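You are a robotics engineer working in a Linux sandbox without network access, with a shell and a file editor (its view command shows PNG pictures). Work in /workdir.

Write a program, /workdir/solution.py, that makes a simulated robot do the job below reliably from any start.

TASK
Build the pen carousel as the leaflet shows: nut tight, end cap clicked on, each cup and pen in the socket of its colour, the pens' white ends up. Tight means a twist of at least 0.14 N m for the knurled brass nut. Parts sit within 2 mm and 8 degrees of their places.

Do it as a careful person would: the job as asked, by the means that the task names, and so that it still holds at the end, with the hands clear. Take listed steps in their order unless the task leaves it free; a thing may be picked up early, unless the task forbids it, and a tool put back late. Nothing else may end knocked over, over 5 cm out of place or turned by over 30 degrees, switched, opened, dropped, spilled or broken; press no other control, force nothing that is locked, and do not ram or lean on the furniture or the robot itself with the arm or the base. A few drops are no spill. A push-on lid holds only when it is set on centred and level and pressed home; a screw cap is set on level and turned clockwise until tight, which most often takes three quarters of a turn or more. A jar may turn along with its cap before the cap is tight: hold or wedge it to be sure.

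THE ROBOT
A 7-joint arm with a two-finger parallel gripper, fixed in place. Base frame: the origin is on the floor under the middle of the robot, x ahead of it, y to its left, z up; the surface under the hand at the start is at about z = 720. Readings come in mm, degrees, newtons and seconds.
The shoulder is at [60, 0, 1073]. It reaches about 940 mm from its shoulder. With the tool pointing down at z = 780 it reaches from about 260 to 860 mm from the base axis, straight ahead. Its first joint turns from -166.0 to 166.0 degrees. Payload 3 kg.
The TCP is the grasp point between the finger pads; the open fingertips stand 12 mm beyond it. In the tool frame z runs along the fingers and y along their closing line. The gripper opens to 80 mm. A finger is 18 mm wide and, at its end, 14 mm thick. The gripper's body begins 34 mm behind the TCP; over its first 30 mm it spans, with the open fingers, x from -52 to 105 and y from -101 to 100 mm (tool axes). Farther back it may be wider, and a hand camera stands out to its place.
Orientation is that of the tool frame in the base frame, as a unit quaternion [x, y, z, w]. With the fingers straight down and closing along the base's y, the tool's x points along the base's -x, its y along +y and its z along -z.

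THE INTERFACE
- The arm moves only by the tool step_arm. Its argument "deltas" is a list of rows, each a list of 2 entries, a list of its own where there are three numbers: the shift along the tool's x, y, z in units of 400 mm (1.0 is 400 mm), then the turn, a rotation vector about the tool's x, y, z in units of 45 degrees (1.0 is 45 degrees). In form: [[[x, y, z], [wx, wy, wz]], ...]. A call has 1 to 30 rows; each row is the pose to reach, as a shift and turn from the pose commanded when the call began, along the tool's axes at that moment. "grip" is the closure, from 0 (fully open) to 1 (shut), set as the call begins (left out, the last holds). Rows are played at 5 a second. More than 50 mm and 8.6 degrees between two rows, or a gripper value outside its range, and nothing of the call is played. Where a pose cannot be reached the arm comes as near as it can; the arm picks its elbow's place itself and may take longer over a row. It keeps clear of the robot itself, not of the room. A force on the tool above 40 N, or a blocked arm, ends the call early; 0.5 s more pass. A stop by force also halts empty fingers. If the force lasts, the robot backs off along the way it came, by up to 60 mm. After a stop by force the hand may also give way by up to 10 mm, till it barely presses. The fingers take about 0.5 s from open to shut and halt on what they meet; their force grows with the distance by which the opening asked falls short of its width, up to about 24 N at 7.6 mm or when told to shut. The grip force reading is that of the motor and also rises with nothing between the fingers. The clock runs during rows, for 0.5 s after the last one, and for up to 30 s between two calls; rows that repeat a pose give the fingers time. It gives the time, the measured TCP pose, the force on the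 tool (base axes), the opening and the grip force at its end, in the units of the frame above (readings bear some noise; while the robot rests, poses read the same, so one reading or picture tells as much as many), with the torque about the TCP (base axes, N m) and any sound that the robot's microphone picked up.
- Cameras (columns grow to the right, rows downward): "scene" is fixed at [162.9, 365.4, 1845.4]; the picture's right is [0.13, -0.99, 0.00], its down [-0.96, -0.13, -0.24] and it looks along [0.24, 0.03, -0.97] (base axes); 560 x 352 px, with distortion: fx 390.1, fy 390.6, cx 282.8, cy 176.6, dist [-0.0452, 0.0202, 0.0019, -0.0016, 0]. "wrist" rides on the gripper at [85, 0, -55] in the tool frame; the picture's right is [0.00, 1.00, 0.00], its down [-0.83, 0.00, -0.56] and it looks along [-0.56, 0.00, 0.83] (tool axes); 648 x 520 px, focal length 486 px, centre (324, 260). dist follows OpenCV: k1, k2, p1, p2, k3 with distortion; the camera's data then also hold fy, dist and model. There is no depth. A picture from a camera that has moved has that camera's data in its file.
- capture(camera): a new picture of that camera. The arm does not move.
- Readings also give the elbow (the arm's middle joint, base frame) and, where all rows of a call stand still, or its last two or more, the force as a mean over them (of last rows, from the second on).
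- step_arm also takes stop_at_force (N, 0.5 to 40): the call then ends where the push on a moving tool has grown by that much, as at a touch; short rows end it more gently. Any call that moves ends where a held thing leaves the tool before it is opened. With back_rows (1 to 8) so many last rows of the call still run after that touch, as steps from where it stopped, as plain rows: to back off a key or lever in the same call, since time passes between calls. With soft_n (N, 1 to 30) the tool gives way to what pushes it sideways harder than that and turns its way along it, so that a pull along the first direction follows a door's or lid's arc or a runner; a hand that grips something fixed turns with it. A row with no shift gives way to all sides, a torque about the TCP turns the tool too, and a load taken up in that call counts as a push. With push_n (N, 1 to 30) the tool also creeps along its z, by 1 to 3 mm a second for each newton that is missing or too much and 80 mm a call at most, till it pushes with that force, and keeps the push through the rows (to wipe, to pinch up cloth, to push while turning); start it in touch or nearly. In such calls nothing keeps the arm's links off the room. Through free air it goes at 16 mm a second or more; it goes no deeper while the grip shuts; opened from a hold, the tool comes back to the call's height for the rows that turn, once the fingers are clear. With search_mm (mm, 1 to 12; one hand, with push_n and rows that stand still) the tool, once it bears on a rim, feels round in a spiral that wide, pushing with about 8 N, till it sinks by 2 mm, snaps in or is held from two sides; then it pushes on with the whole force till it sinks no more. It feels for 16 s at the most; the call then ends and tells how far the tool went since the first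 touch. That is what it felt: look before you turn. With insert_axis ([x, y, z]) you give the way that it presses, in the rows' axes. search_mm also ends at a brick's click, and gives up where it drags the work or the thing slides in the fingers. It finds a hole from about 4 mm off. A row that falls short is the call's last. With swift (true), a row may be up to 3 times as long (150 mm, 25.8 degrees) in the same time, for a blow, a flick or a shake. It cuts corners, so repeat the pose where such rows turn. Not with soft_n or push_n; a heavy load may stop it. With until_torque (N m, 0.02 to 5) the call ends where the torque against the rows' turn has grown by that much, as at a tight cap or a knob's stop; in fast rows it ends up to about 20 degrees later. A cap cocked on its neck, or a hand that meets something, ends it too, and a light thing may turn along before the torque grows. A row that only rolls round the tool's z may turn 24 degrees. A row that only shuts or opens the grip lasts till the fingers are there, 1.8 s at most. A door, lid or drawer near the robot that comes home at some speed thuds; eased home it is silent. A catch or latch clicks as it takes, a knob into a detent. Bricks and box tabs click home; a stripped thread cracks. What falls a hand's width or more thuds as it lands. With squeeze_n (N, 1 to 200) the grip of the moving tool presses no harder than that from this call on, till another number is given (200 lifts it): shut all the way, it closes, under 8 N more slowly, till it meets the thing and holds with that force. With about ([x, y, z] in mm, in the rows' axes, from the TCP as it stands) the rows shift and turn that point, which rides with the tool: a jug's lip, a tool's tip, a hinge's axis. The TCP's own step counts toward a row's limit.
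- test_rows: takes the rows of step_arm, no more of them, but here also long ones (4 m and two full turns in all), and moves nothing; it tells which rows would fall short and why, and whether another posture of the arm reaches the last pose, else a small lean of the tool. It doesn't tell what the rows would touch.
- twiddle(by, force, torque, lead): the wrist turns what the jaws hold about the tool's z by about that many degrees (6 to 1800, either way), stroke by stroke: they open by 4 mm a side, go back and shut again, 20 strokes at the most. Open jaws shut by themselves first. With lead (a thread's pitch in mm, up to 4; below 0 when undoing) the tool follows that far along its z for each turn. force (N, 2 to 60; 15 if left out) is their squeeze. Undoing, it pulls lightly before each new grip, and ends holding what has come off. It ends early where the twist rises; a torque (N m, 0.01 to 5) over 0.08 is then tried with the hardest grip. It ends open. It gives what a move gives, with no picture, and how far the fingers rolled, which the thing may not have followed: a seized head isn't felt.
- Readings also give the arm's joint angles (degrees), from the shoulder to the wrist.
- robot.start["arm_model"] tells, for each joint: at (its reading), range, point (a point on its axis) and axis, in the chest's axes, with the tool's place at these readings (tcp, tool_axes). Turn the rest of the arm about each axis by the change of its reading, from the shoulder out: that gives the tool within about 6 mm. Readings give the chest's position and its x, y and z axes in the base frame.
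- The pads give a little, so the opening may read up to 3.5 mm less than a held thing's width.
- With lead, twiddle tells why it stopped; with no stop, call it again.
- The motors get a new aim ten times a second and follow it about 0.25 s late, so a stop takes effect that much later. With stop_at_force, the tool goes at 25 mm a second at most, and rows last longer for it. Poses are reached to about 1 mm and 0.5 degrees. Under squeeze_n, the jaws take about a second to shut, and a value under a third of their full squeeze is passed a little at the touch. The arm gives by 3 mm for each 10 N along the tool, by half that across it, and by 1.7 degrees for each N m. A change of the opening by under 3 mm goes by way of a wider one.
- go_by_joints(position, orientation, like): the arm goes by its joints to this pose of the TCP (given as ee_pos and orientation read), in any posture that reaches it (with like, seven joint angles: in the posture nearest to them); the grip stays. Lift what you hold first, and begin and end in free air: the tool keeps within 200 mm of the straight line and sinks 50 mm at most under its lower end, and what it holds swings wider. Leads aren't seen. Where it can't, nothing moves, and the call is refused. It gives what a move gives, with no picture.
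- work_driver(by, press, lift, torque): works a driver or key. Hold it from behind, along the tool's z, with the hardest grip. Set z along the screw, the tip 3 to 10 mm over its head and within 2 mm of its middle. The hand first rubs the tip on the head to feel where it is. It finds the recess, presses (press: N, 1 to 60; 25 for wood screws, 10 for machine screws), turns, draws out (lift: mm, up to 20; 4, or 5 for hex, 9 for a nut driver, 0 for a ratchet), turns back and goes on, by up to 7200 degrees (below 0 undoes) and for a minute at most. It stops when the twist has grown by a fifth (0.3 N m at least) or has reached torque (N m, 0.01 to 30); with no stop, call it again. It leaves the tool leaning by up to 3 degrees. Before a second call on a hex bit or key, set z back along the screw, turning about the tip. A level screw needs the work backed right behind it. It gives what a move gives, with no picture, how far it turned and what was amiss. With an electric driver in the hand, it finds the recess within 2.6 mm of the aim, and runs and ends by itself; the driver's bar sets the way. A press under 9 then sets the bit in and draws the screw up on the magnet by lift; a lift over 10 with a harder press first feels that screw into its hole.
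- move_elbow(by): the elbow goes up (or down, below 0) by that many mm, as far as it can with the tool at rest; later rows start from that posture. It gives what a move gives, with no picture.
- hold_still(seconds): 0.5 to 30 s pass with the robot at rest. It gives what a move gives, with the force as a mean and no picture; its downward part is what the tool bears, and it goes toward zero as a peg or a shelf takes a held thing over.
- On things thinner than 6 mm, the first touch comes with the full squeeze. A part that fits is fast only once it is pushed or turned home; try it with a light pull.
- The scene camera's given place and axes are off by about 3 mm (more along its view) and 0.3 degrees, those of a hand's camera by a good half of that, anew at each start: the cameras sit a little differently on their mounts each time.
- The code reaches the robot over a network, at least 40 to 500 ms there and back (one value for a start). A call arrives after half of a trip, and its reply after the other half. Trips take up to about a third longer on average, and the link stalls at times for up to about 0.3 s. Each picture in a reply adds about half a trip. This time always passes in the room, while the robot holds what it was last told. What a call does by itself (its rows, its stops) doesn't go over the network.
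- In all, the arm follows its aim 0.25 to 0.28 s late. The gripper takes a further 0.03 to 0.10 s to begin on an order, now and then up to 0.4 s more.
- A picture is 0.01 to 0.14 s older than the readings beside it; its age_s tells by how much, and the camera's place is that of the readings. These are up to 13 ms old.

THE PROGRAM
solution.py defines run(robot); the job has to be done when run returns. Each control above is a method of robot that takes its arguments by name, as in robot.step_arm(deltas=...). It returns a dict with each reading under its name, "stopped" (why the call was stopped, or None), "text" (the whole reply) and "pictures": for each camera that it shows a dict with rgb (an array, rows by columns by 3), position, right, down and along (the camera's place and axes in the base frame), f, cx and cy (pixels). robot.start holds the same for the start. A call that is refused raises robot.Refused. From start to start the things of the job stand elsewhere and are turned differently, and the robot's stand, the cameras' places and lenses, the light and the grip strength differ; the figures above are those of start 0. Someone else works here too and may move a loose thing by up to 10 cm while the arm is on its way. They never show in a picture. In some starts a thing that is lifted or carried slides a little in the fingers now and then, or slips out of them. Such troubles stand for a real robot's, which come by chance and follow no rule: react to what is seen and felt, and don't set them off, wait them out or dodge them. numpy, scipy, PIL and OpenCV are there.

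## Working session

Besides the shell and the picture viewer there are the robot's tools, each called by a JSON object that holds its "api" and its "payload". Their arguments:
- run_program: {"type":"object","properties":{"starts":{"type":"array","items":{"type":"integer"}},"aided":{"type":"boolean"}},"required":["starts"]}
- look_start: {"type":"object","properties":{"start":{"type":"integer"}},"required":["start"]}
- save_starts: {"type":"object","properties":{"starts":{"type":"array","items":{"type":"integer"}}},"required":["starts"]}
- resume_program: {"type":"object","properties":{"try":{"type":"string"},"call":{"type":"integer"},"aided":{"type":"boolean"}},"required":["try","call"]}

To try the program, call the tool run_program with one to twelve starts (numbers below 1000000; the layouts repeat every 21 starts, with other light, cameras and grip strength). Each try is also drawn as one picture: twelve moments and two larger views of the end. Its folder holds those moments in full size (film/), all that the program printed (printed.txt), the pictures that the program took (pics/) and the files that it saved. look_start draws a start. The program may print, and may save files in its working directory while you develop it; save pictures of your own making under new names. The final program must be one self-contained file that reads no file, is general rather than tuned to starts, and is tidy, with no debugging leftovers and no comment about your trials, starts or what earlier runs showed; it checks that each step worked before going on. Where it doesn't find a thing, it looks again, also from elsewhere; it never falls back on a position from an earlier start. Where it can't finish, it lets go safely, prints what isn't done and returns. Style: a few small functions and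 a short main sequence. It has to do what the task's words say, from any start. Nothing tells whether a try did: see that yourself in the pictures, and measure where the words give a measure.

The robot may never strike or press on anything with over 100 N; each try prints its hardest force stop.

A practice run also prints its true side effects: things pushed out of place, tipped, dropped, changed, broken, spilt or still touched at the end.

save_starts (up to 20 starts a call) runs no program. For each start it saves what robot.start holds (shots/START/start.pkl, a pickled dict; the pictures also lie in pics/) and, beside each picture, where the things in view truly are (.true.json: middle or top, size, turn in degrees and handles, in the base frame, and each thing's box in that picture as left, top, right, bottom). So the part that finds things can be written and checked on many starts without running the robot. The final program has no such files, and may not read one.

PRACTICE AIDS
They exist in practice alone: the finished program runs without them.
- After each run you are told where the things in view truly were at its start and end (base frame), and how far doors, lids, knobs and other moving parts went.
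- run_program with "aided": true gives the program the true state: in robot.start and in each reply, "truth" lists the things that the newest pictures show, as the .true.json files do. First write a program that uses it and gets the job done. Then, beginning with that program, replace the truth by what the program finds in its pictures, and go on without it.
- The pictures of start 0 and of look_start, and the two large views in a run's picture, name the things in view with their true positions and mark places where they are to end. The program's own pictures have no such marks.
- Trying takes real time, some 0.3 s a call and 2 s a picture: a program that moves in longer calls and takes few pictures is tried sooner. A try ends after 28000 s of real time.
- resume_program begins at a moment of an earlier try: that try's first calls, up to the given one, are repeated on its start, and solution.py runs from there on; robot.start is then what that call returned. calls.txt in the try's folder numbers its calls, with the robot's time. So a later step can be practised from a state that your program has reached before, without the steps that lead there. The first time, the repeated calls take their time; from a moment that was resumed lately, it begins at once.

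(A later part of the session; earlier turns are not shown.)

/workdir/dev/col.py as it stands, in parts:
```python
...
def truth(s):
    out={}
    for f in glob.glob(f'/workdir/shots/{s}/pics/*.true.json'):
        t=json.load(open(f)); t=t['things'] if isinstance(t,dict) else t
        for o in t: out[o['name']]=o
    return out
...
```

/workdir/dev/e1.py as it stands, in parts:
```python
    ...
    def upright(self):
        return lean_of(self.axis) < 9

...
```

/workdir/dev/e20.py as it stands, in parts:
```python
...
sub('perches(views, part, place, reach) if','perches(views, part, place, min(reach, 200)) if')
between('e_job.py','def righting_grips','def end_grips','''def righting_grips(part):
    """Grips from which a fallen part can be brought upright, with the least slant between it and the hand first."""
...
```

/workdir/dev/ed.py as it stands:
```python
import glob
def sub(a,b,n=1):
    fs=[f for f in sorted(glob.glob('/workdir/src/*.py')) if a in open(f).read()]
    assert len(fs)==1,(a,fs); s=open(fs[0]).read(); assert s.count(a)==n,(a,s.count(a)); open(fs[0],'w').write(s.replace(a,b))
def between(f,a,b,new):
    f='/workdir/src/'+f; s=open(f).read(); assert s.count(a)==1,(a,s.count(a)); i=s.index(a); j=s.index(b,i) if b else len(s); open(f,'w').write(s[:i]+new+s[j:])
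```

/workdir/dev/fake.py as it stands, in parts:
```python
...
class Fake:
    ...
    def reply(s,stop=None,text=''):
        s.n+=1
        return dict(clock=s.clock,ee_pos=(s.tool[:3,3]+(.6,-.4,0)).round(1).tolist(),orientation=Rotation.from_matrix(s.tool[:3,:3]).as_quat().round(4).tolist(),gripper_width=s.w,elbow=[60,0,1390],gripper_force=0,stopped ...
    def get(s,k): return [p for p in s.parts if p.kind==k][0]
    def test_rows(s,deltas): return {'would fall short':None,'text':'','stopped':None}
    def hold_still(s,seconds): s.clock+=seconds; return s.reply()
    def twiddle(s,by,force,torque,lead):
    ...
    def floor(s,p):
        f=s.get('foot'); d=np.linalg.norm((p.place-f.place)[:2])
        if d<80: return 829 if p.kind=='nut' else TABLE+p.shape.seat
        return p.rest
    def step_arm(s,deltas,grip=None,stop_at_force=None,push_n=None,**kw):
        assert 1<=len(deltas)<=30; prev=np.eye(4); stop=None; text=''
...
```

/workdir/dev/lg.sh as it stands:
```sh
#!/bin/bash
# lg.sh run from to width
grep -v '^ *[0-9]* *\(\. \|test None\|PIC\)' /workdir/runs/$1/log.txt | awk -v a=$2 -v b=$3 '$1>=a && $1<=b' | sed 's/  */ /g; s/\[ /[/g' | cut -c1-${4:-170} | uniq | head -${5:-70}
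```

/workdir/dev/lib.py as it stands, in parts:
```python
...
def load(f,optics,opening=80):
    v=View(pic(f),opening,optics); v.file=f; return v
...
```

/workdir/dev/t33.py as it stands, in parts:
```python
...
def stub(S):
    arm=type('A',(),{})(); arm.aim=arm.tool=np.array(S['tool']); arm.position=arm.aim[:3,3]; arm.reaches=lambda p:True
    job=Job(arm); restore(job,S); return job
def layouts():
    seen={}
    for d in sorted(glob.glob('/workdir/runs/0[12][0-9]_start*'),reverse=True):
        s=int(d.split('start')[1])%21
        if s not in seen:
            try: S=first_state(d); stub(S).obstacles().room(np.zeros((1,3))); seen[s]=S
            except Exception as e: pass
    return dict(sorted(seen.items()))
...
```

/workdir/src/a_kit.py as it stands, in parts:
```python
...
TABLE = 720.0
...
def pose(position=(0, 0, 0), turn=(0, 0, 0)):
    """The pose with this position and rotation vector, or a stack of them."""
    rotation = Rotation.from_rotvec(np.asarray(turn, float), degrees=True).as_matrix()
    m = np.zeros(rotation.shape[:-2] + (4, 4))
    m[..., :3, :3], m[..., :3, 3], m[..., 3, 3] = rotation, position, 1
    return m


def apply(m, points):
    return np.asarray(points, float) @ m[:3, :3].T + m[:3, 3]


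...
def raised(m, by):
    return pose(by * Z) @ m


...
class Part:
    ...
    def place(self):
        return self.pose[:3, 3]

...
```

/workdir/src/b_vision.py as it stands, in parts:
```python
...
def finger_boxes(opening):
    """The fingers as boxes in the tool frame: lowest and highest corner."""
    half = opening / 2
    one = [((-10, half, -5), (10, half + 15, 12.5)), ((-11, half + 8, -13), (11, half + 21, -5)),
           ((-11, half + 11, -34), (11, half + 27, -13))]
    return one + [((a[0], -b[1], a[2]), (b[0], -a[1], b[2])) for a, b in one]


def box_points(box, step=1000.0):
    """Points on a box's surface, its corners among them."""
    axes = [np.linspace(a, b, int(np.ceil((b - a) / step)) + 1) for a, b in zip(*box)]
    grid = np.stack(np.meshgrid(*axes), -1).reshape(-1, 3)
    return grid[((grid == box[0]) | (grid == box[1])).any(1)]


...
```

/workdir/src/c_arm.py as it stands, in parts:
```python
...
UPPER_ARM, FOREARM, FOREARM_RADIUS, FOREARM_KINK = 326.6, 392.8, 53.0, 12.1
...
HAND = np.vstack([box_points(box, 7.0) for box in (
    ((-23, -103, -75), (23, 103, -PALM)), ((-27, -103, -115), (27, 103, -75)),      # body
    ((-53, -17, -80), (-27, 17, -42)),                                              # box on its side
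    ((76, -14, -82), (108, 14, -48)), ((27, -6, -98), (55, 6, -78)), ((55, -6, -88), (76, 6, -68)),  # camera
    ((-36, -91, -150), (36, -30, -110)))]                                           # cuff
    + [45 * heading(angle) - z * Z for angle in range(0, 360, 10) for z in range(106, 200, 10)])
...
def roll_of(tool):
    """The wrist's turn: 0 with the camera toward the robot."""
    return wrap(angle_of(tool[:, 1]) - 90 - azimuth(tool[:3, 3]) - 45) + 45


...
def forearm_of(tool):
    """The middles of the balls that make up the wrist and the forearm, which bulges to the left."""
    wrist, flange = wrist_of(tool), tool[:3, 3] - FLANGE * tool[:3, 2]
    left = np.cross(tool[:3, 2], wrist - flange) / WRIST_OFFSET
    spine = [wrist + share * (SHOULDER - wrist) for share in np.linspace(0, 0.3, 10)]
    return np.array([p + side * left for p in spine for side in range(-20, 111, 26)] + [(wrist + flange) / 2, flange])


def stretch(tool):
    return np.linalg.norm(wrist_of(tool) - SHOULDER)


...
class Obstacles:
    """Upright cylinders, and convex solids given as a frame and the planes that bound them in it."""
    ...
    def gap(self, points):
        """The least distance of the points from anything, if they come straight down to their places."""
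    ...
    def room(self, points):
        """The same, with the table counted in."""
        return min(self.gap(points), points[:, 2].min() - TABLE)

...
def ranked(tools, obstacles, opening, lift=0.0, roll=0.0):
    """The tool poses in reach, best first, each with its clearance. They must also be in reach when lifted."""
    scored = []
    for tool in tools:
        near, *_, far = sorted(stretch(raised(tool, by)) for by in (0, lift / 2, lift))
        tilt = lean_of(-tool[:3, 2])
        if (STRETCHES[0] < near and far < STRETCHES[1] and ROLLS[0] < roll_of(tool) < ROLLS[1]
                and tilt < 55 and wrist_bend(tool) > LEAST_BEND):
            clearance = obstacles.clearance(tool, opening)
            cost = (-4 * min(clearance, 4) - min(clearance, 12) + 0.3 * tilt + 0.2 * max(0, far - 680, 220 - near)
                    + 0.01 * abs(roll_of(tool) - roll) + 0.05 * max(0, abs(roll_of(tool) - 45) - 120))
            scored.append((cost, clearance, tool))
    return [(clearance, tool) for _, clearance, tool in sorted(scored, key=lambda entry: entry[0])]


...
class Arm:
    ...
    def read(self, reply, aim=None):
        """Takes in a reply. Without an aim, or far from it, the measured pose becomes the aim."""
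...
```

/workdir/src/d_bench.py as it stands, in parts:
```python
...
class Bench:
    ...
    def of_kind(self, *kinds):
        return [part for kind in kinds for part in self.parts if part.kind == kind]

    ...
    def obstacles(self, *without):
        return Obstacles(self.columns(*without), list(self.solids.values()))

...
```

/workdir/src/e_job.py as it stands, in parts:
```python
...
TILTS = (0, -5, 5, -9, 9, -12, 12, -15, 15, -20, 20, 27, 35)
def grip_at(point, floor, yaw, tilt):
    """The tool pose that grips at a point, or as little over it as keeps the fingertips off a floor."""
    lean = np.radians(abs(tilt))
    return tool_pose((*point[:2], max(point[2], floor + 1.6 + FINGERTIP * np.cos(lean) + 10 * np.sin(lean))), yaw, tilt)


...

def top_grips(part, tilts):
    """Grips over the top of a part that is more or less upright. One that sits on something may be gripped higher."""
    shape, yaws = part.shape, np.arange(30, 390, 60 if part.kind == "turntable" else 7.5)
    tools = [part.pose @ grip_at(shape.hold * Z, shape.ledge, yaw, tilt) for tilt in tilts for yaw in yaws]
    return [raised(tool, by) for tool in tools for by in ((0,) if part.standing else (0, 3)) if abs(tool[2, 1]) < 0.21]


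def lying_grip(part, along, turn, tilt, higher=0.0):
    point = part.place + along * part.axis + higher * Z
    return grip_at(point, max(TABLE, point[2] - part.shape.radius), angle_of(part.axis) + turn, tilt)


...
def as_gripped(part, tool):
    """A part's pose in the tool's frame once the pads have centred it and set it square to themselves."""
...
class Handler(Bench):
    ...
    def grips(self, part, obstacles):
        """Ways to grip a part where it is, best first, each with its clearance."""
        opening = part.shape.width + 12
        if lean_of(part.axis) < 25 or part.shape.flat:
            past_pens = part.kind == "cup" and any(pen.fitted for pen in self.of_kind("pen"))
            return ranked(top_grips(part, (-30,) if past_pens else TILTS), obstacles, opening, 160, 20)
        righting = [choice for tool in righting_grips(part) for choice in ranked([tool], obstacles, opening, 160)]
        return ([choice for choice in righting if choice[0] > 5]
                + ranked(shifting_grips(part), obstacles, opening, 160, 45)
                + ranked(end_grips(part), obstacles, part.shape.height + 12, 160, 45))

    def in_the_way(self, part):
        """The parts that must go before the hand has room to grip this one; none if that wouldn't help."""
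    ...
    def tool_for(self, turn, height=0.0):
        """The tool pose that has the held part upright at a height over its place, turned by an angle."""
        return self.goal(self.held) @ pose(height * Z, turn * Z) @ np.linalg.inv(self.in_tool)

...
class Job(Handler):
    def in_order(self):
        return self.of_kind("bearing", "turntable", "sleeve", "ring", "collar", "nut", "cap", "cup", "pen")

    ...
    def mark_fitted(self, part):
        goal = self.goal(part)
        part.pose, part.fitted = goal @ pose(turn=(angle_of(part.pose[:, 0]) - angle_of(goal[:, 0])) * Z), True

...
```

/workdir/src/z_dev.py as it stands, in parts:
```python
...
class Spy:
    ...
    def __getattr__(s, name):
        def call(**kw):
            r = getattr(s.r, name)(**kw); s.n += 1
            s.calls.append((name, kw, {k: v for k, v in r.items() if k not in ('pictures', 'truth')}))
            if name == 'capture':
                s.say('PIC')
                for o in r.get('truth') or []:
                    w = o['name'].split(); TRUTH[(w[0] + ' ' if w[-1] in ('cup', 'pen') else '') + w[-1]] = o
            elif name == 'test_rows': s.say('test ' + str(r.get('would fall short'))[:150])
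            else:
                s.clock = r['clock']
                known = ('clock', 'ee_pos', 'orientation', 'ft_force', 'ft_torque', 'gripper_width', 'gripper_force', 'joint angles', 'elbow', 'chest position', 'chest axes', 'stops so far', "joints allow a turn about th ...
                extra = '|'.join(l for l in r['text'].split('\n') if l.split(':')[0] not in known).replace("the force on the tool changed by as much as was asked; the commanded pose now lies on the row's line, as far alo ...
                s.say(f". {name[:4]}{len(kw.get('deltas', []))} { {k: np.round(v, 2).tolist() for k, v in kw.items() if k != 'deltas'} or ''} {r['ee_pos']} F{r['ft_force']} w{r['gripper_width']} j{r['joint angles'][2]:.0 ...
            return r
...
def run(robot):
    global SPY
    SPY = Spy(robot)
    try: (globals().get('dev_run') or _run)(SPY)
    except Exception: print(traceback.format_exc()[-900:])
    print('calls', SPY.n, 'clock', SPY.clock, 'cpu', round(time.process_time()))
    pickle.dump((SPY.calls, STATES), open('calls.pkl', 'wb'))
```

```bash
cd /workdir/dev; export OMP_NUM_THREADS=1; cat > t34.py <<'E'
from t33 import *
S=layouts()[18]; job=stub(S)
for p in job.in_order()[:5]: job.mark_fitted(p)
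nut=job.of_kind('nut')[0]; pens=job.of_kind('pen')
def show(ob,n=4):
    for c,t in job.grips(nut,ob)[:n]:
        hand=apply(t,HAND); f=apply(t,np.vstack([box_points(b,6.) for b in finger_boxes(40)]))
        print('  c%.1f roll %.0f tilt %.0f st %.0f'%(c,roll_of(t),np.degrees(np.arcsin(t[2,0])),stretch(t)),'hand %.1f fingers %.1f arm %.1f'%(ob.room(hand),ob.gap(f),ob.room(forearm_of(t))-FOREARM_RADIUS), {k:round(Obstacles([],[v]).gap(hand),1) for k,v in job.solids.items()})
show(job.obstacles(nut)); print('no pens'); show(job.obstacles(nut,*pens))
sol=job.solids; job.solids={'block':sol['block']}; print('no leaflet'); show(job.obstacles(nut),8); print('none'); show(job.obstacles(nut,*pens),8)
for p in pens: print(p.name,p.place.round(0),np.linalg.norm((p.place-nut.place)[:2]).round(0))
print(truth(18).get('leaflet'))
E
python t34.py; grep -a "nut" ../runs/020_start18/log.txt | head -5; python -c "
import json
for o in json.load(open('/workdir/shots/18/pics/000_scene.true.json'))['things']: print(o)" | grep -i "leaf\|nut\|block"
```

```text
  c-5.8 roll 159 tilt 20 st 706 hand -2.0 fingers 21.5 arm -5.8 {'leaflet': np.float64(-2.0), 'block': np.float64(0.9)}
  c-8.1 roll 167 tilt 20 st 704 hand 0.0 fingers 23.8 arm -8.1 {'leaflet': np.float64(6.4), 'block': np.float64(0.9)}
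  c-8.4 roll 204 tilt 20 st 707 hand 0.0 fingers 10.2 arm -8.4 {'leaflet': np.float64(10.5), 'block': np.float64(0.9)}
  c-8.8 roll 197 tilt 20 st 704 hand 0.0 fingers 15.2 arm -8.8 {'leaflet': np.float64(9.6), 'block': np.float64(0.9)}
no pens
  c0.9 roll 167 tilt 20 st 704 hand 0.9 fingers 23.8 arm 26.7 {'leaflet': np.float64(6.4), 'block': np.float64(0.9)}
  c0.9 roll 174 tilt 20 st 703 hand 0.9 fingers 25.7 arm 34.0 {'leaflet': np.float64(15.2), 'block': np.float64(0.9)}
  c0.9 roll 182 tilt 20 st 702 hand 0.9 fingers 23.0 arm 37.0 {'leaflet': np.float64(12.0), 'block': np.float64(0.9)}
  c0.9 roll 189 tilt 20 st 703 hand 0.9 fingers 20.1 arm 37.0 {'leaflet': np.float64(10.2), 'block': np.float64(0.9)}
no leaflet
  c-2.3 roll 152 tilt 20 st 709 hand 0.0 fingers 17.0 arm -2.3 {'block': np.float64(0.9)}
  c-5.8 roll 159 tilt 20 st 706 hand 0.0 fingers 21.5 arm -5.8 {'block': np.float64(0.9)}
  c-7.2 roll 144 tilt 27 st 701 hand -3.6 fingers 9.4 arm -7.2 {'block': np.float64(-3.6)}
  c-8.1 roll 167 tilt 20 st 704 hand 0.0 fingers 26.3 arm -8.1 {'block': np.float64(0.9)}
  c-8.4 roll 204 tilt 20 st 707 hand 0.0 fingers 10.2 arm -8.4 {'block': np.float64(0.9)}
  c-8.8 roll 197 tilt 20 st 704 hand 0.0 fingers 15.2 arm -8.8 {'block': np.float64(0.9)}
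  c-9.4 roll 174 tilt 20 st 703 hand 0.0 fingers 25.7 arm -9.4 {'block': np.float64(0.9)}
  c-9.4 roll 182 tilt 20 st 702 hand 0.0 fingers 23.0 arm -9.4 {'block': np.float64(0.9)}
none
  c0.9 roll 167 tilt 20 st 704 hand 0.9 fingers 26.3 arm 26.7 {'block': np.float64(0.9)}
  c0.9 roll 174 tilt 20 st 703 hand 0.9 fingers 25.7 arm 34.0 {'block': np.float64(0.9)}
  c0.9 roll 159 tilt 20 st 706 hand 0.9 fingers 21.5 arm 20.6 {'block': np.float64(0.9)}
  c0.9 roll 182 tilt 20 st 702 hand 0.9 fingers 23.0 arm 37.0 {'block': np.float64(0.9)}
  c0.9 roll 152 tilt 20 st 709 hand 0.9 fingers 17.0 arm 15.6 {'block': np.float64(0.9)}
  c0.9 roll 189 tilt 20 st 703 hand 0.9 fingers 20.1 arm 37.0 {'block': np.float64(0.9)}
  c0.9 roll 197 tilt 20 st 704 hand 0.9 fingers 15.2 arm 37.0 {'block': np.float64(0.9)}
  c0.9 roll 204 tilt 20 st 707 hand 0.9 fingers 10.2 arm 37.0 {'block': np.float64(0.9)}
red pen [760. 229. 728.] 107.0
orange pen [700. 194. 728.] 176.0
yellow pen [746. 181. 728.] 152.0
green pen [773. 277. 728.] 71.0
blue pen [713. 242. 728.] 140.0
purple pen [727. 290. 728.] 114.0
None
```

View /workdir/shots/18/pics/000_scene.png

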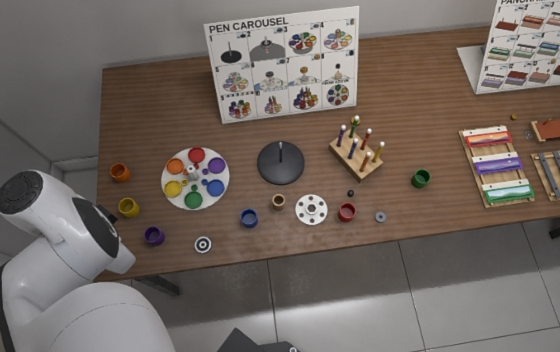

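```bash
cd /workdir/dev; export OMP_NUM_THREADS=1; python - <<'E'
from ed import *
between('e_job.py','def top_grips(','def lying_grip(','''def top_grips(part, tilts, higher):
    """Grips over the top of a part that is more or less upright."""
    shape, yaws = part.shape, np.arange(30, 390, 60 if part.kind == "turntable" else 7.5)
    tools = [part.pose @ grip_at(shape.hold * Z, shape.ledge, yaw, tilt) for tilt in tilts for yaw in yaws]
    return [raised(tool, higher) for tool in tools if abs(tool[2, 1]) < 0.21]


''')
sub('''            return ranked(top_grips(part, (-30,) if past_pens else TILTS), obstacles, opening, 160, 20)
''','''            for higher in (0, 3):
                choices = ranked(top_grips(part, (-30,) if past_pens else TILTS, higher), obstacles, opening, 160, 20)
                if choices and choices[0][0] > 3:
                    break
            return choices
''')
E
cat > t35.py <<'E'
from t33 import *
L=layouts(); job=stub(L[18])
for p in job.in_order()[:5]: job.mark_fitted(p)
nut=job.of_kind('nut')[0]; t=time.time(); print([p.name for p in job.in_the_way(nut)],time.time()-t)
job=stub(L[17])
for p in job.in_order()[:10]: job.mark_fitted(p)
part=job.in_order()[10]; print(part.name,part.place)
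for c,tool in job.grips(part,job.obstacles(part))[:4]:
    job.held,job.in_tool,job.span=part,as_gripped(part,tool),44
    ob=job.obstacles(); ch=ranked([job.tool_for(t) for t in np.arange(0,360,7.5)],ob,54,120)
    print('%.0f roll %.0f tilt %.0f'%(c,roll_of(tool),np.degrees(np.arcsin(tool[2,0]))),[(round(c,1),round(roll_of(t))) for c,t in ch[:5]])
    job.held=None
E
python t35.py
```

```text
['green pen', 'blue pen'] 2.125908374786377
green cup [764.72667 408.76045 720.     ]
14 roll 22 tilt -20 [(np.float64(0.6), 21), (np.float64(0.6), -39), (np.float64(0.5), 13), (np.float64(0.5), 6), (np.float64(0.0), -2)]
22 roll -8 tilt -15 [(np.float64(7.1), 13), (np.float64(3.3), 6), (np.float64(2.6), 21), (np.float64(4.1), 156), (np.float64(3.4), 148)]
16 roll 30 tilt -20 [(np.float64(0.6), 21), (np.float64(0.6), -39), (np.float64(0.5), 13), (np.float64(0.5), 6), (np.float64(0.0), -2)]
19 roll -15 tilt -15 [(np.float64(7.1), 13), (np.float64(3.3), 6), (np.float64(2.6), 21), (np.float64(4.1), 156), (np.float64(3.4), 148)]
```

```bash
cd /workdir/dev; export OMP_NUM_THREADS=1; python - <<'E'
from ed import *
sub('''                    + 0.01 * abs(roll_of(tool) - roll) + 0.05 * max(0, abs(roll_of(tool) - 45) - 120))''','''                    + 0.01 * abs(roll_of(tool) - roll) + 0.05 * max(0, abs(roll_of(tool) - 45) - 120)
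                    + 30 * max(0, -0.27 - tool[2, 0]))      # a low camera gets in the way at the carousel''')
s=open('fake.py').read()
s=s.replace("        return p.rest\n","        return p.rest if np.linalg.norm((p.place-s.block[:3,3])[:2])<70 else TABLE\n")
s=s.replace("    def hold_still","    def move_elbow(s,by): return s.reply()\n    def hold_still")
open('fake.py','w').write(s)
E
cat > tf2.py <<'E'
from fake import *
import t33
exec(open('/workdir/src/z_dev.py').read())
k=int(sys.argv[1]); os.makedirs(f'/tmp/f{k}',exist_ok=True); os.chdir(f'/tmp/f{k}')
S=t33.layouts()[k]; B=np.array(S['solids']['block'][0]); pl=np.array(S['solids']['block'][1])
r=Fake(dict(parts={n:m for n,(m,f) in S['parts'].items()},leaflet=S['solids']['leaflet'][0],block=B,bs=(pl[0,3]-1,pl[2,3]-1)))
todo={'collar','red cup'} if k!=18 else set()
def hook(s):
    p=s.held
    if p and p.name in todo and p.place[2]>800:
        todo.discard(p.name); s.held=None; s.w=0; p.pose=pose((p.place[0]+12,p.place[1]+9,720))
r.hook=hook
run(r); print(r.pics)
for p in r.parts: print(p.name,(p.place-r.get('foot').place).round(1),end='; ')
E
(python tf2.py 18 > /tmp/a0 2>&1 & python tf2.py 17 > /tmp/a1 2>&1; wait); cat /tmp/a0 /tmp/a1
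```

```text
The carousel is built.
calls 559 clock 803.8000000000379 cpu 122
132
turntable [ 0.3  0.2 24. ]; foot [0. 0. 0.]; ring [ 0.6  0.3 76. ]; bearing [ 0.3  0.3 14. ]; red cup [67.8 18.2 30. ]; orange cup [18.  67.4 30. ]; yellow cup [-49.2  49.7  30. ]; green cup [-67.5 -17.7  30. ]; blue cup [-17.9 -67.3  30. ]; purple cup [ 50. -49.  30.]; nut [ -0.8  -0.3 101. ]; collar [ 0.1  2.  92. ]; sleeve [ 0.4  0.4 30. ]; cap [  0.5  -0.  118. ]; red pen [32.1  8.5 30. ]; orange pen [ 9. 32. 30.]; yellow pen [-23.1  24.   30. ]; green pen [-31.3  -7.9  30. ]; blue pen [ -8.5 -31.9  30. ]; purple pen [ 23.4 -23.3  30. ]; collar: it isn't where it was
red cup: it isn't between the fingers
The carousel is built.
calls 614 clock 893.800000000054 cpu 145
144
turntable [ 0.2 -0.2 24. ]; foot [0. 0. 0.]; ring [ 0.4 -0.5 76. ]; bearing [ 0.1  0.4 14. ]; red cup [-60.1 -35.   30. ]; orange cup [  0.4 -70.2  30. ]; yellow cup [ 60.9 -35.   30. ]; green cup [61.  34.9 30. ]; blue cup [ 0.2 70.  30. ]; purple cup [-60.6  34.7  30. ]; nut [  0.4   0.8 101. ]; collar [-0.8  0.1 92. ]; sleeve [-0. -0. 30.]; cap [  0.2   0.1 118. ]; red pen [-28.4 -16.6  30. ]; orange pen [  0.1 -33.   30. ]; yellow pen [ 28.9 -16.7  30. ]; green pen [28.3 16.3 30. ]; blue pen [ 0.2 32.9 30. ]; purple pen [-28.2  16.2  30. ]; 
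```

```bash
cd /workdir; sed -i "s/        def call(\*\*kw):/        def call(**kw):\n            assert s.n < 1300 and time.process_time() < 1500, 'dev cap'/" src/z_dev.py; rm -rf src_023; cp -r src src_023; cat src/[a-y]_*.py src/z_dev.py > solution.py; python -c "exec(open('solution.py').read())"
```

```text
(no output)
```

{"api": "run_program", "payload": {"starts": [60,38,57,22,24,29,30,27]}}

```text
start 60: the program ran to its end; ended at 1274 s after 702 calls; force stops 0; side effects: none; picture: runs/023_start60/film.png
truly, at the start (base frame, mm): carousel foot middle [592.0, 399.0, 784.0], turned -114.0 degrees; sealed bearing middle [272.0, 419.0, 725.0], turned 166.0 degrees; carousel turntable middle [406.0, 568.0, 754.0], turned 128.0 degrees; wooden sleeve middle [485.0, 325.0, 743.0], turned -130.0 degrees; pen ring middle [529.0, 244.0, 728.0], turned -51.0 degrees; nylon collar middle [625.0, 77.0, 724.0], turned 9.0 degrees; red clip cup middle [574.0, 159.0, 741.0], turned -53.0 degrees; red felt pen middle [759.0, 229.0, 795.0], turned -15.0 degrees; orange clip cup middle [285.0, 742.0, 741.0], turned -153.0 degrees; orange felt pen middle [700.0, 193.0, 795.0], turned -15.0 degrees; yellow clip cup middle [225.0, 646.0, 741.0], turned -33.0 degrees; yellow felt pen middle [746.0, 180.0, 795.0], turned -15.0 degrees; green clip cup middle [785.0, 45.0, 741.0], turned 114.0 degrees; green felt pen middle [773.0, 277.0, 795.0], turned -15.0 degrees; blue clip cup middle [401.0, 362.0, 741.0], turned -46.0 degrees; blue felt pen middle [713.0, 241.0, 795.0], turned -15.0 degrees
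truly, at the end (base frame, mm): carousel turntable middle [592.0, 398.0, 778.0], turned 102.0 degrees; wooden sleeve middle [592.0, 399.0, 773.0], turned -136.0 degrees; pen ring middle [591.0, 398.0, 804.0], turned -18.0 degrees; nylon collar middle [592.0, 398.0, 816.0], turned 37.0 degrees; red clip cup middle [660.0, 413.0, 771.0], turned 71.0 degrees; red felt pen middle [623.0, 405.0, 817.0], turned -1.0 degrees; orange clip cup middle [613.0, 465.0, 771.0], turned -148.0 degrees; orange felt pen middle [601.0, 429.0, 817.0], turned 57.0 degrees; yellow clip cup middle [544.0, 450.0, 771.0], turned -149.0 degrees; yellow felt pen middle [570.0, 422.0, 817.0], turned -55.0 degrees; green clip cup middle [523.0, 384.0, 771.0], turned 135.0 degrees; green felt pen middle [559.0, 391.0, 817.0], turned 5.0 degrees; blue clip cup middle [570.0, 331.0, 771.0], turned -11.0 degrees; blue felt pen middle [581.0, 366.0, 817.0], turned 50.0 degrees; purple clip cup middle [639.0, 346.0, 771.0], turned -23.0 degrees; purple felt pen middle [613.0, 373.0, 817.0], turned -15.0 degrees
purple cup: it isn't where it was
orange cup: it doesn't sit in its place
orange cup: no room for the hand to grip it
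orange cup: no room for the hand to grip it
The carousel is built.
calls 702 clock 1274.2 cpu 121

start 38: the program ran to its end; ended at 966 s after 544 calls; force stops 0; side effects: none; picture: runs/023_start38/film.png
truly, at the start (base frame, mm): carousel foot middle [430.0, 564.0, 784.0], turned -45.0 degrees; sealed bearing middle [279.0, 511.0, 725.0], turned -41.0 degrees; carousel turntable middle [326.0, 764.0, 754.0], turned -43.0 degrees; wooden sleeve middle [333.0, 444.0, 743.0], turned 138.0 degrees; pen ring middle [405.0, 382.0, 728.0], turned 168.0 degrees; nylon collar middle [522.0, 490.0, 724.0], turned 143.0 degrees; red clip cup middle [716.0, 275.0, 741.0], turned 89.0 degrees; red felt pen middle [615.0, 430.0, 795.0], turned -47.0 degrees; orange clip cup middle [168.0, 605.0, 741.0], turned 116.0 degrees; orange felt pen middle [546.0, 432.0, 795.0], turned -47.0 degrees; yellow clip cup middle [157.0, 807.0, 741.0], turned -84.0 degrees; yellow felt pen middle [579.0, 396.0, 795.0], turned -47.0 degrees; green clip cup middle [765.0, 410.0, 741.0], turned 36.0 degrees; green felt pen middle [652.0, 464.0, 795.0], turned -47.0 degrees; blue clip cup middle [204.0, 535.0, 741.0], turned -15.0 degrees; blue felt pen middle [583.0, 466.0, 795.0], turned -47.0 degrees
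truly, at the end (base frame, mm): carousel turntable middle [430.0, 563.0, 778.0], turned -63.0 degrees; pen ring middle [430.0, 563.0, 804.0], turned 176.0 degrees; nylon collar middle [430.0, 563.0, 816.0], turned 155.0 degrees; red clip cup middle [368.0, 532.0, 771.0], turned 102.0 degrees; red felt pen middle [400.0, 548.0, 817.0], turned -58.0 degrees; orange clip cup middle [426.0, 493.0, 771.0], turned 136.0 degrees; orange felt pen middle [428.0, 530.0, 818.0], turned -6.0 degrees; yellow clip cup middle [489.0, 525.0, 771.0], turned -40.0 degrees; yellow felt pen middle [457.0, 545.0, 817.0], turned -96.0 degrees; green clip cup middle [492.0, 594.0, 771.0], turned -123.0 degrees; green felt pen middle [459.0, 577.0, 817.0], turned -58.0 degrees; blue clip cup middle [434.0, 633.0, 771.0], turned 4.0 degrees; blue felt pen middle [432.0, 596.0, 817.0], turned 10.0 degrees; purple clip cup middle [371.0, 602.0, 771.0], turned -98.0 degrees; purple felt pen middle [402.0, 581.0, 817.0], turned -51.0 degrees; knurled brass nut middle [430.0, 564.0, 829.0], turned 45.0 degrees
The carousel is built.
calls 544 clock 966.2 cpu 105

start 57: the program ran to its end; ended at 1068 s after 581 calls; force stops 0; side effects: none; picture: runs/023_start57/film.png
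truly, at the start (base frame, mm): carousel foot middle [512.0, 559.0, 784.0], turned -51.0 degrees; sealed bearing middle [184.0, 499.0, 725.0], turned 177.0 degrees; carousel turntable middle [362.0, 713.0, 754.0], turned -30.0 degrees; wooden sleeve middle [624.0, 515.0, 743.0], turned -49.0 degrees; pen ring middle [484.0, 295.0, 728.0], turned -31.0 degrees; nylon collar middle [380.0, 395.0, 724.0], turned 177.0 degrees; red clip cup middle [732.0, 235.0, 741.0], turned -11.0 degrees; red felt pen middle [630.0, 345.0, 795.0], turned -72.0 degrees; orange clip cup middle [205.0, 629.0, 741.0], turned -24.0 degrees; orange felt pen middle [568.0, 375.0, 795.0], turned -72.0 degrees; yellow clip cup middle [149.0, 749.0, 741.0], turned -138.0 degrees; yellow felt pen middle [583.0, 329.0, 795.0], turned -72.0 degrees; green clip cup middle [636.0, 169.0, 741.0], turned 117.0 degrees; green felt pen middle [678.0, 360.0, 795.0], turned -72.0 degrees; blue clip cup middle [281.0, 562.0, 741.0], turned -52.0 degrees; blue felt pen middle [616.0, 390.0, 795.0], turned -72.0 degrees
truly, at the end (base frame, mm): carousel turntable middle [511.0, 559.0, 778.0], turned -44.0 degrees; pen ring middle [511.0, 559.0, 804.0], turned -45.0 degrees; nylon collar middle [512.0, 559.0, 816.0], turned 176.0 degrees; red clip cup middle [462.0, 509.0, 771.0], turned 29.0 degrees; red felt pen middle [488.0, 535.0, 817.0], turned -49.0 degrees; orange clip cup middle [530.0, 492.0, 771.0], turned 14.0 degrees; orange felt pen middle [520.0, 527.0, 817.0], turned 11.0 degrees; yellow clip cup middle [579.0, 542.0, 771.0], turned -48.0 degrees; yellow felt pen middle [543.0, 550.0, 817.0], turned -93.0 degrees; green clip cup middle [560.0, 609.0, 771.0], turned -56.0 degrees;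 green felt pen middle [534.0, 583.0, 817.0], turned -49.0 degrees; blue clip cup middle [492.0, 627.0, 771.0], turned 174.0 degrees; blue felt pen middle [503.0, 591.0, 817.0], turned 19.0 degrees; purple clip cup middle [443.0, 576.0, 771.0], turned -6.0 degrees; purple felt pen middle [479.0, 567.0, 817.0], turned -64.0 degrees; knurled brass nut middle [512.0, 559.0, 829.0], turned -70.0 degrees
purple pen: it isn't where it was
The carousel is built.
calls 581 clock 1067.6 cpu 106

start 22: the program ran to its end; ended at 1054 s after 535 calls; force stops 0; side effects: none; picture: runs/023_start22/film.png
truly, at the start (base frame, mm): carousel foot middle [439.0, 506.0, 784.0], turned -43.0 degrees; sealed bearing middle [385.0, 382.0, 725.0], turned -50.0 degrees; carousel turntable middle [244.0, 611.0, 754.0], turned -30.0 degrees; wooden sleeve middle [435.0, 187.0, 743.0], turned -31.0 degrees; pen ring middle [546.0, 415.0, 728.0], turned 138.0 degrees; nylon collar middle [676.0, 255.0, 724.0], turned -42.0 degrees; red clip cup middle [499.0, 253.0, 741.0], turned -106.0 degrees; red felt pen middle [621.0, 297.0, 795.0], turned -47.0 degrees; orange clip cup middle [146.0, 454.0, 741.0], turned 153.0 degrees; orange felt pen middle [552.0, 297.0, 795.0], turned -47.0 degrees; yellow clip cup middle [189.0, 815.0, 741.0], turned -131.0 degrees; yellow felt pen middle [585.0, 262.0, 795.0], turned -47.0 degrees; green clip cup middle [523.0, 169.0, 741.0], turned 147.0 degrees; green felt pen middle [657.0, 331.0, 795.0], turned -47.0 degrees; blue clip cup middle [291.0, 352.0, 741.0], turned -68.0 degrees; blue felt pen middle [588.0, 331.0, 795.0], turned -47.0 degrees
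truly, at the end (base frame, mm): carousel turntable middle [439.0, 506.0, 778.0], turned -53.0 degrees; pen ring middle [439.0, 506.0, 804.0], turned 127.0 degrees; nylon collar middle [439.0, 506.0, 816.0], turned -13.0 degrees; red clip cup middle [383.0, 463.0, 771.0], turned -113.0 degrees; red felt pen middle [413.0, 486.0, 817.0], turned -48.0 degrees; orange clip cup middle [448.0, 436.0, 771.0], turned -178.0 degrees; orange felt pen middle [443.0, 473.0, 817.0], turned 5.0 degrees; yellow clip cup middle [503.0, 478.0, 771.0], turned -46.0 degrees; yellow felt pen middle [469.0, 493.0, 817.0], turned -70.0 degrees; green clip cup middle [495.0, 548.0, 771.0], turned -33.0 degrees; green felt pen middle [465.0, 525.0, 817.0], turned -47.0 degrees; blue clip cup middle [431.0, 575.0, 771.0], turned 106.0 degrees; blue felt pen middle [435.0, 539.0, 817.0], turned 36.0 degrees; purple clip cup middle [374.0, 533.0, 771.0], turned -2.0 degrees; purple felt pen middle [408.0, 519.0, 817.0], turned -33.0 degrees; knurled brass nut middle [439.0, 506.0, 829.0], turned -42.0 degrees
The carousel is built.
calls 535 clock 1053.5 cpu 100

start 24: the program ran to its end; ended at 1291 s after 797 calls; force stops 0; side effects: none; picture: runs/023_start24/film.png
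truly, at the start (base frame, mm): carousel foot middle [478.0, 512.0, 784.0], turned -139.0 degrees; sealed bearing middle [424.0, 238.0, 725.0], turned -106.0 degrees; carousel turntable middle [286.0, 655.0, 754.0], turned 146.0 degrees; wooden sleeve middle [587.0, 457.0, 743.0], turned 145.0 degrees; pen ring middle [361.0, 360.0, 728.0], turned -72.0 degrees; nylon collar middle [493.0, 191.0, 724.0], turned 125.0 degrees; red clip cup middle [563.0, 129.0, 741.0], turned -143.0 degrees; red felt pen middle [546.0, 301.0, 795.0], turned -53.0 degrees; orange clip cup middle [147.0, 759.0, 741.0], turned 114.0 degrees; orange felt pen middle [477.0, 309.0, 795.0], turned -53.0 degrees; yellow clip cup middle [27.0, 666.0, 741.0], turned 35.0 degrees; yellow felt pen middle [506.0, 271.0, 795.0], turned -53.0 degrees; green clip cup middle [714.0, 315.0, 741.0], turned -49.0 degrees; green felt pen middle [585.0, 332.0, 795.0], turned -53.0 degrees; blue clip cup middle [162.0, 456.0, 741.0], turned -62.0 degrees; blue felt pen middle [517.0, 339.0, 795.0], turned -53.0 degrees
truly, at the end (base frame, mm): carousel turntable middle [477.0, 513.0, 778.0], turned 129.0 degrees; pen ring middle [477.0, 513.0, 804.0], turned -51.0 degrees; nylon collar middle [477.0, 513.0, 816.0], turned 159.0 degrees; red clip cup middle [532.0, 556.0, 771.0], turned -112.0 degrees; red felt pen middle [503.0, 533.0, 817.0], turned -44.0 degrees; orange clip cup middle [467.0, 581.0, 771.0], turned -117.0 degrees; orange felt pen middle [472.0, 545.0, 817.0], turned 2.0 degrees; yellow clip cup middle [412.0, 538.0, 771.0], turned -70.0 degrees; yellow felt pen middle [446.0, 525.0, 817.0], turned -81.0 degrees; green clip cup middle [423.0, 469.0, 771.0], turned -29.0 degrees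; green felt pen middle [451.0, 492.0, 817.0], turned -65.0 degrees; blue clip cup middle [488.0, 444.0, 771.0], turned 149.0 degrees; blue felt pen middle [482.0, 480.0, 817.0], turned 24.0 degrees; purple clip cup middle [543.0, 487.0, 771.0], turned -109.0 degrees; purple felt pen middle [508.0, 501.0, 817.0], turned -39.0 degrees; knurled brass nut middle [478.0, 512.0, 829.0], turned -91.0 degrees
orange cup: it slipped out of the fingers
orange cup: the arm was stopped: stopped in row 6: the arm was blocked (arm near the robot's body); the commanded pose is now the measured one
purple cup: it slipped out of the fingers
purple cup: it slipped out of the fingers
The carousel is built.
calls 797 clock 1291.4 cpu 137

start 29: the program ran to its end; ended at 981 s after 527 calls; force stops 0; side effects: none; picture: runs/023_start29/film.png
truly, at the start (base frame, mm): carousel foot middle [519.0, 454.0, 784.0], turned -51.0 degrees; sealed bearing middle [358.0, 411.0, 725.0], turned 20.0 degrees; carousel turntable middle [304.0, 672.0, 754.0], turned -19.0 degrees; wooden sleeve middle [314.0, 345.0, 743.0], turned -100.0 degrees; pen ring middle [422.0, 307.0, 728.0], turned -35.0 degrees; nylon collar middle [575.0, 349.0, 724.0], turned 58.0 degrees; red clip cup middle [535.0, 135.0, 741.0], turned -175.0 degrees; red felt pen middle [711.0, 295.0, 795.0], turned -22.0 degrees; orange clip cup middle [175.0, 507.0, 741.0], turned 10.0 degrees; orange felt pen middle [648.0, 266.0, 795.0], turned -22.0 degrees; yellow clip cup middle [174.0, 815.0, 741.0], turned -40.0 degrees; yellow felt pen middle [693.0, 248.0, 795.0], turned -22.0 degrees; green clip cup middle [727.0, 169.0, 741.0], turned -153.0 degrees; green felt pen middle [730.0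, 342.0, 795.0], turned -22.0 degrees; blue clip cup middle [286.0, 436.0, 741.0], turned -47.0 degrees; blue felt pen middle [667.0, 313.0, 795.0], turned -22.0 degrees
truly, at the end (base frame, mm): carousel turntable middle [519.0, 455.0, 778.0], turned -44.0 degrees; pen ring middle [519.0, 454.0, 804.0], turned -44.0 degrees; nylon collar middle [519.0, 454.0, 816.0], turned 73.0 degrees; red clip cup middle [470.0, 404.0, 771.0], turned -137.0 degrees; red felt pen middle [496.0, 431.0, 817.0], turned -6.0 degrees; orange clip cup middle [537.0, 387.0, 771.0], turned 48.0 degrees; orange felt pen middle [527.0, 423.0, 817.0], turned -81.0 degrees; yellow clip cup middle [587.0, 438.0, 771.0], turned 57.0 degrees; yellow felt pen middle [550.0, 446.0, 817.0], turned -36.0 degrees; green clip cup middle [568.0, 505.0, 771.0], turned 12.0 degrees; green felt pen middle [542.0, 478.0, 817.0], turned 33.0 degrees; blue clip cup middle [500.0, 522.0, 771.0], turned -174.0 degrees; blue felt pen middle [510.0, 486.0, 817.0], turned 69.0 degrees; purple clip cup middle [451.0, 472.0, 771.0], turned -16.0 degrees; purple felt pen middle [487.0, 462.0, 817.0], turned 2.0 degrees; knurled brass nut middle [519.0, 454.0, 829.0], turned 114.0 degrees
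The carousel is built.
calls 527 clock 980.5 cpu 103

start 30: the program ran to its end; ended at 1009 s after 592 calls; force stops 0; side effects: none; picture: runs/023_start30/film.png
truly, at the start (base frame, mm): carousel foot middle [516.0, 258.0, 784.0], turned -109.0 degrees; sealed bearing middle [371.0, 383.0, 725.0], turned 31.0 degrees; carousel turntable middle [561.0, 491.0, 754.0], turned -88.0 degrees; wooden sleeve middle [392.0, 453.0, 743.0], turned -6.0 degrees; pen ring middle [357.0, 167.0, 728.0], turned -168.0 degrees; nylon collar middle [304.0, 20.0, 724.0], turned 19.0 degrees; red clip cup middle [382.0, -33.0, 741.0], turned -52.0 degrees; red felt pen middle [543.0, -46.0, 795.0], turned -92.0 degrees; orange clip cup middle [321.0, 499.0, 741.0], turned -155.0 degrees; orange felt pen middle [495.0, 3.0, 795.0], turned -92.0 degrees; yellow clip cup middle [342.0, 656.0, 741.0], turned -127.0 degrees; yellow felt pen middle [493.0, -45.0, 795.0], turned -92.0 degrees; green clip cup middle [665.0, -115.0, 741.0], turned 174.0 degrees; green felt pen middle [593.0, -48.0, 795.0], turned -92.0 degrees; blue clip cup middle [585.0, 669.0, 741.0], turned -106.0 degrees; blue felt pen middle [545.0, 2.0, 795.0], turned -92.0 degrees
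truly, at the end (base frame, mm): carousel turntable middle [516.0, 258.0, 778.0], turned -103.0 degrees; wooden sleeve middle [515.0, 257.0, 773.0], turned -18.0 degrees; pen ring middle [516.0, 258.0, 804.0], turned -163.0 degrees; nylon collar middle [516.0, 258.0, 816.0], turned 44.0 degrees; red clip cup middle [448.0, 273.0, 771.0], turned -49.0 degrees; red felt pen middle [483.0, 265.0, 817.0], turned -100.0 degrees; orange clip cup middle [468.0, 206.0, 771.0], turned -145.0 degrees; orange felt pen middle [493.0, 234.0, 817.0], turned -46.0 degrees; yellow clip cup middle [536.0, 191.0, 771.0], turned -80.0 degrees; yellow felt pen middle [526.0, 227.0, 817.0], turned -135.0 degrees; green clip cup middle [584.0, 242.0, 771.0], turned 3.0 degrees; green felt pen middle [547.0, 250.0, 817.0], turned -98.0 degrees; blue clip cup middle [563.0, 309.0, 771.0], turned 99.0 degrees; blue felt pen middle [539.0, 282.0, 817.0], turned -37.0 degrees; purple clip cup middle [495.0, 325.0, 771.0], turned -30.0 degrees; purple felt pen middle [506.0, 290.0, 817.0], turned -89.0 degrees
bearing: it slipped out of the fingers
The carousel is built.
calls 592 clock 1009.3 cpu 106

start 27: the program ran to its end; ended at 940 s after 546 calls; force stops 0; side effects: none; picture: runs/023_start27/film.png
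truly, at the start (base frame, mm): carousel foot middle [391.0, 366.0, 784.0], turned -44.0 degrees; sealed bearing middle [197.0, 367.0, 725.0], turned -46.0 degrees; carousel turntable middle [291.0, 570.0, 754.0], turned -25.0 degrees; wooden sleeve middle [509.0, 459.0, 743.0], turned 6.0 degrees; pen ring middle [471.0, 126.0, 728.0], turned -113.0 degrees; nylon collar middle [495.0, 317.0, 724.0], turned -70.0 degrees; red clip cup middle [533.0, 10.0, 741.0], turned -128.0 degrees; red felt pen middle [616.0, 248.0, 795.0], turned -27.0 degrees; orange clip cup middle [133.0, 709.0, 741.0], turned 49.0 degrees; orange felt pen middle [551.0, 224.0, 795.0], turned -27.0 degrees; yellow clip cup middle [99.0, 649.0, 741.0], turned -27.0 degrees; yellow felt pen middle [594.0, 203.0, 795.0], turned -27.0 degrees; green clip cup middle [701.0, 118.0, 741.0], turned -11.0 degrees; green felt pen middle [639.0, 292.0, 795.0], turned -27.0 degrees; blue clip cup middle [308.0, 260.0, 741.0], turned 132.0 degrees; blue felt pen middle [573.0, 269.0, 795.0], turned -27.0 degrees
truly, at the end (base frame, mm): carousel turntable middle [391.0, 366.0, 778.0], turned -46.0 degrees; pen ring middle [391.0, 366.0, 804.0], turned -107.0 degrees; nylon collar middle [391.0, 366.0, 816.0], turned 104.0 degrees; red clip cup middle [340.0, 317.0, 771.0], turned -76.0 degrees; red felt pen middle [366.0, 343.0, 817.0], turned -5.0 degrees; orange clip cup middle [407.0, 298.0, 771.0], turned 77.0 degrees; orange felt pen middle [398.0, 334.0, 817.0], turned -79.0 degrees; yellow clip cup middle [457.0, 346.0, 771.0], turned 60.0 degrees; yellow felt pen middle [422.0, 357.0, 817.0], turned -36.0 degrees; green clip cup middle [441.0, 414.0, 771.0], turned -178.0 degrees; green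 felt pen middle [414.0, 388.0, 817.0], turned 26.0 degrees; blue clip cup middle [374.0, 433.0, 771.0], turned 18.0 degrees; blue felt pen middle [383.0, 397.0, 817.0], turned 62.0 degrees; purple clip cup middle [324.0, 385.0, 771.0], turned -125.0 degrees; purple felt pen middle [358.0, 375.0, 817.0], turned -5.0 degrees; knurled brass nut middle [391.0, 366.0, 829.0], turned 58.0 degrees
The carousel is built.
calls 546 clock 940.1 cpu 106
```

```bash
cd /workdir/dev; n=$(grep -a "> inspect" ../runs/023_start60/log.txt | awk '{print $1}'); bash lg.sh 023_start60 $n 9999 230 70 | grep -v "measure_carousel = True"; echo; L=../runs/023_start24/log.txt; n=$(grep -an "near the robot's body" $L | head -1 | cut -d: -f1); sed -n "$((n-28)),$((n+16))p" $L | grep -v "PIC" | sed 's/  */ /g' | cut -c1-210
```

```text
 595 < check purple pen[614.7 373.6 750. ]45.7/0.2 = None [0.58]
 595 < fit purple pen[614.7 373.6 750. ]45.7/0.2 = None 
 595 > inspect t=1093
 608 < check cap[591.3 397.1 838. ]22.7/0.2 = None [0.68]
 608 < check red cup[658.9 415.5 749.7]164.9/0.2 = None [0.67]
 608 > examine orange cup[609.2 464.7 749.8]97.5/0.2 t=1116
 624 < examine orange cup[611.7 463.6 750. ]97.6/0.0 = True [0.69, 0.82]
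 624 ! check Trouble("it doesn't sit in its place")
 624 > fit orange cup[611.7 463.6 750. ]97.6/0.0 t=1145
 624 > pick orange cup[611.7 463.6 750. ]97.6/0.0 t=1145
 624 < first_in_reach = None clear [0.0, 0.0, 0.0] 
 624 ! pick Trouble('no room for the hand to grip it')
 624 ! fit Trouble('no room for the hand to grip it')
 624 > recover orange cup[611.7 463.6 750. ]97.6/0.0 t=1145
 624 > search orange cup[611.7 463.6 750. ]97.6/0.0 t=1145
 637 < identify = [orange cup] 
 637 < revise_moved orange cup[611.7 463.6 750. ]97.6/0.0 = False 
 637 > examine orange cup[612.4 468.2 743.5]-55.2/6.2 t=1162
 652 < examine orange cup[612.4 463.8 750. ]122.6/0.4 = True [0.78, 0.87]
 652 < search orange cup[612.4 463.8 750. ]122.6/0.4 = [,,] 
 652 > find_carousel t=1187
 655 < find_carousel = None 
 655 < recover orange cup[612.4 463.8 750. ]122.6/0.4 = None 
 655 > fit orange cup[612.4 463.8 750. ]122.6/0.4 t=1194
 655 > pick orange cup[612.4 463.8 750. ]122.6/0.4 t=1194
 655 < first_in_reach = None clear [0.0, 0.0, 0.0] 
 655 ! pick Trouble('no room for the hand to grip it')
 655 ! fit Trouble('no room for the hand to grip it')
 655 > recover orange cup[612.4 463.8 750. ]122.6/0.4 t=1194
 655 > search orange cup[612.4 463.8 750. ]122.6/0.4 t=1194
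 668 < identify = [orange cup] 
 668 < revise_moved orange cup[612.4 463.8 750. ]122.6/0.4 = False 
 668 > examine orange cup[607.5 465.3 750.1]-34.7/6.3 t=1208
 682 < examine orange cup[612.4 464.1 749.6]-52.8/0.3 = True [0.83, 0.64, 0.85, 0.81, 0.51, 0.42]
 682 < search orange cup[612.4 464.1 749.6]-52.8/0.3 = [,,] 
 682 > find_carousel t=1233
 685 < find_carousel = None 
 685 < recover orange cup[612.7 463.9 749.8]-52.7/0.2 = None 
 685 > fit orange cup[612.7 463.9 749.8]-52.7/0.2 t=1243
 687 < check orange cup[612.4 463.5 749.8]-52.7/0.2 = None [0.75]
 687 < fit orange cup[612.4 463.5 749.8]-52.7/0.2 = None 
 701 < check yellow cup[544.3 448.8 750. ]-18.3/0.2 = None [0.84]
 701 < check green cup[523. 382.1 750.2]42.0/0.2 = None [0.85]
 701 < check blue cup[570.1 330.4 750.2]102.3/0.2 = None [0.89]
 701 < check purple cup[638.5 345.3 750. ]124.9/0.2 = None [0.83]
 701 < check red pen[623.7 404.1 749.9]49.7/0.2 = None [0.73]
 701 < check orange pen[601.4 428.5 749.9]109.8/0.2 = None [0.73]
 701 < check yellow pen[569.2 421.4 750. ]-2.7/0.2 = None [0.67]
 701 < check green pen[559.2 390. 750.1]57.3/0.2 = None [0.71]
 701 < check blue pen[581.4 365.6 750.1]109.7/0.2 = None [0.72]
 701 < check purple pen[613.6 372.6 750. ]42.5/0.2 = None [0.7]
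 701 < inspect = None 

 273 test None
 274 . step7 {'grip': 0.0} [207.7, 497.6, 1143.1] F[0.7, -0.3, 0.0] w80.0 j9 
 276 test None
 277 . step7 {'grip': 0.0} [369.8, 416.6, 1142.5] F[0.3, 0.1, 0.4] w80.0 j-6 
 278 < identify = [orange cup] [0.93, 0.85, 0.87]
 278 < revise_moved orange cup[147.9 759. 871.7]104.5/0.1 = False 
 279 test None
 280 . step8 {'grip': 0.0} [599.7, 323.1, 1141.8] F[-0.1, -0.1, 0.8] w80.0 j-15 
 282 test None
 283 . step7 {'grip': 0.0} [477.7, 471.2, 1143.2] F[0.0, -0.5, 0.4] w80.0 j-9 
 285 test None
 286 . step7 {'grip': 0.0} [316.5, 575.3, 1143.4] F[-0.1, 0.4, 0.4] w80.0 j-0 
 288 test None
 289 . step7 {'grip': 0.0} [131.6, 625.1, 1143.9] F[-0.1, -1.2, 0.0] w80.0 j6 
 291 test None
 292 . step7 {'grip': 0.0} [-59.5, 618.1, 1144.1] F[-0.4, 0.6, 0.7] w80.0 j15 
 294 test None
 295 . step7 {'grip': 0.0} [-240.2, 554.4, 1143.4] F[-0.5, 0.9, -0.4] w80.0 j20 
 297 test None
 298 . step7 {'grip': 0.0} [-346.7, 472.6, 1142.5] F[-1.6, -1.4, 1.0] w80.0 j27 stopped in row 6: the arm was blocked (arm near the robot's body); the commanded pose is now the measured one
 298 ! search Trouble("the arm was stopped: stopped in row 6: the arm was blocked (arm near the robot's body); the commanded pose is now the measured one")
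 298 ! recover Trouble("the arm was stopped: stopped in row 6: the arm was blocked (arm near the robot's body); the commanded pose is now the measured one")
 298 > recover orange cup[147.9 759. 871.7]104.5/0.1 t=570
 298 > search orange cup[147.9 759. 871.7]104.5/0.1 t=570
 299 test None
 300 . step7 {'grip': 0.0} [-143.6, 478.3, 1143.8] F[0.6, -0.1, 1.2] w80.0 j21 
 302 test None
 303 . step7 {'grip': 0.0} [32.7, 518.8, 1143.8] F[-0.2, -0.6, 0.4] w80.0 j13 
 305 test None
 306 . step7 {'grip': 0.0} [211.6, 496.6, 1143.7] F[-0.7, 0.4, 0.1] w80.0 j5 
 308 test None
 309 . step7 {'grip': 0.0} [371.8, 415.4, 1144.9] F[0.2, -0.1, 0.0] w80.0 j-11 
```

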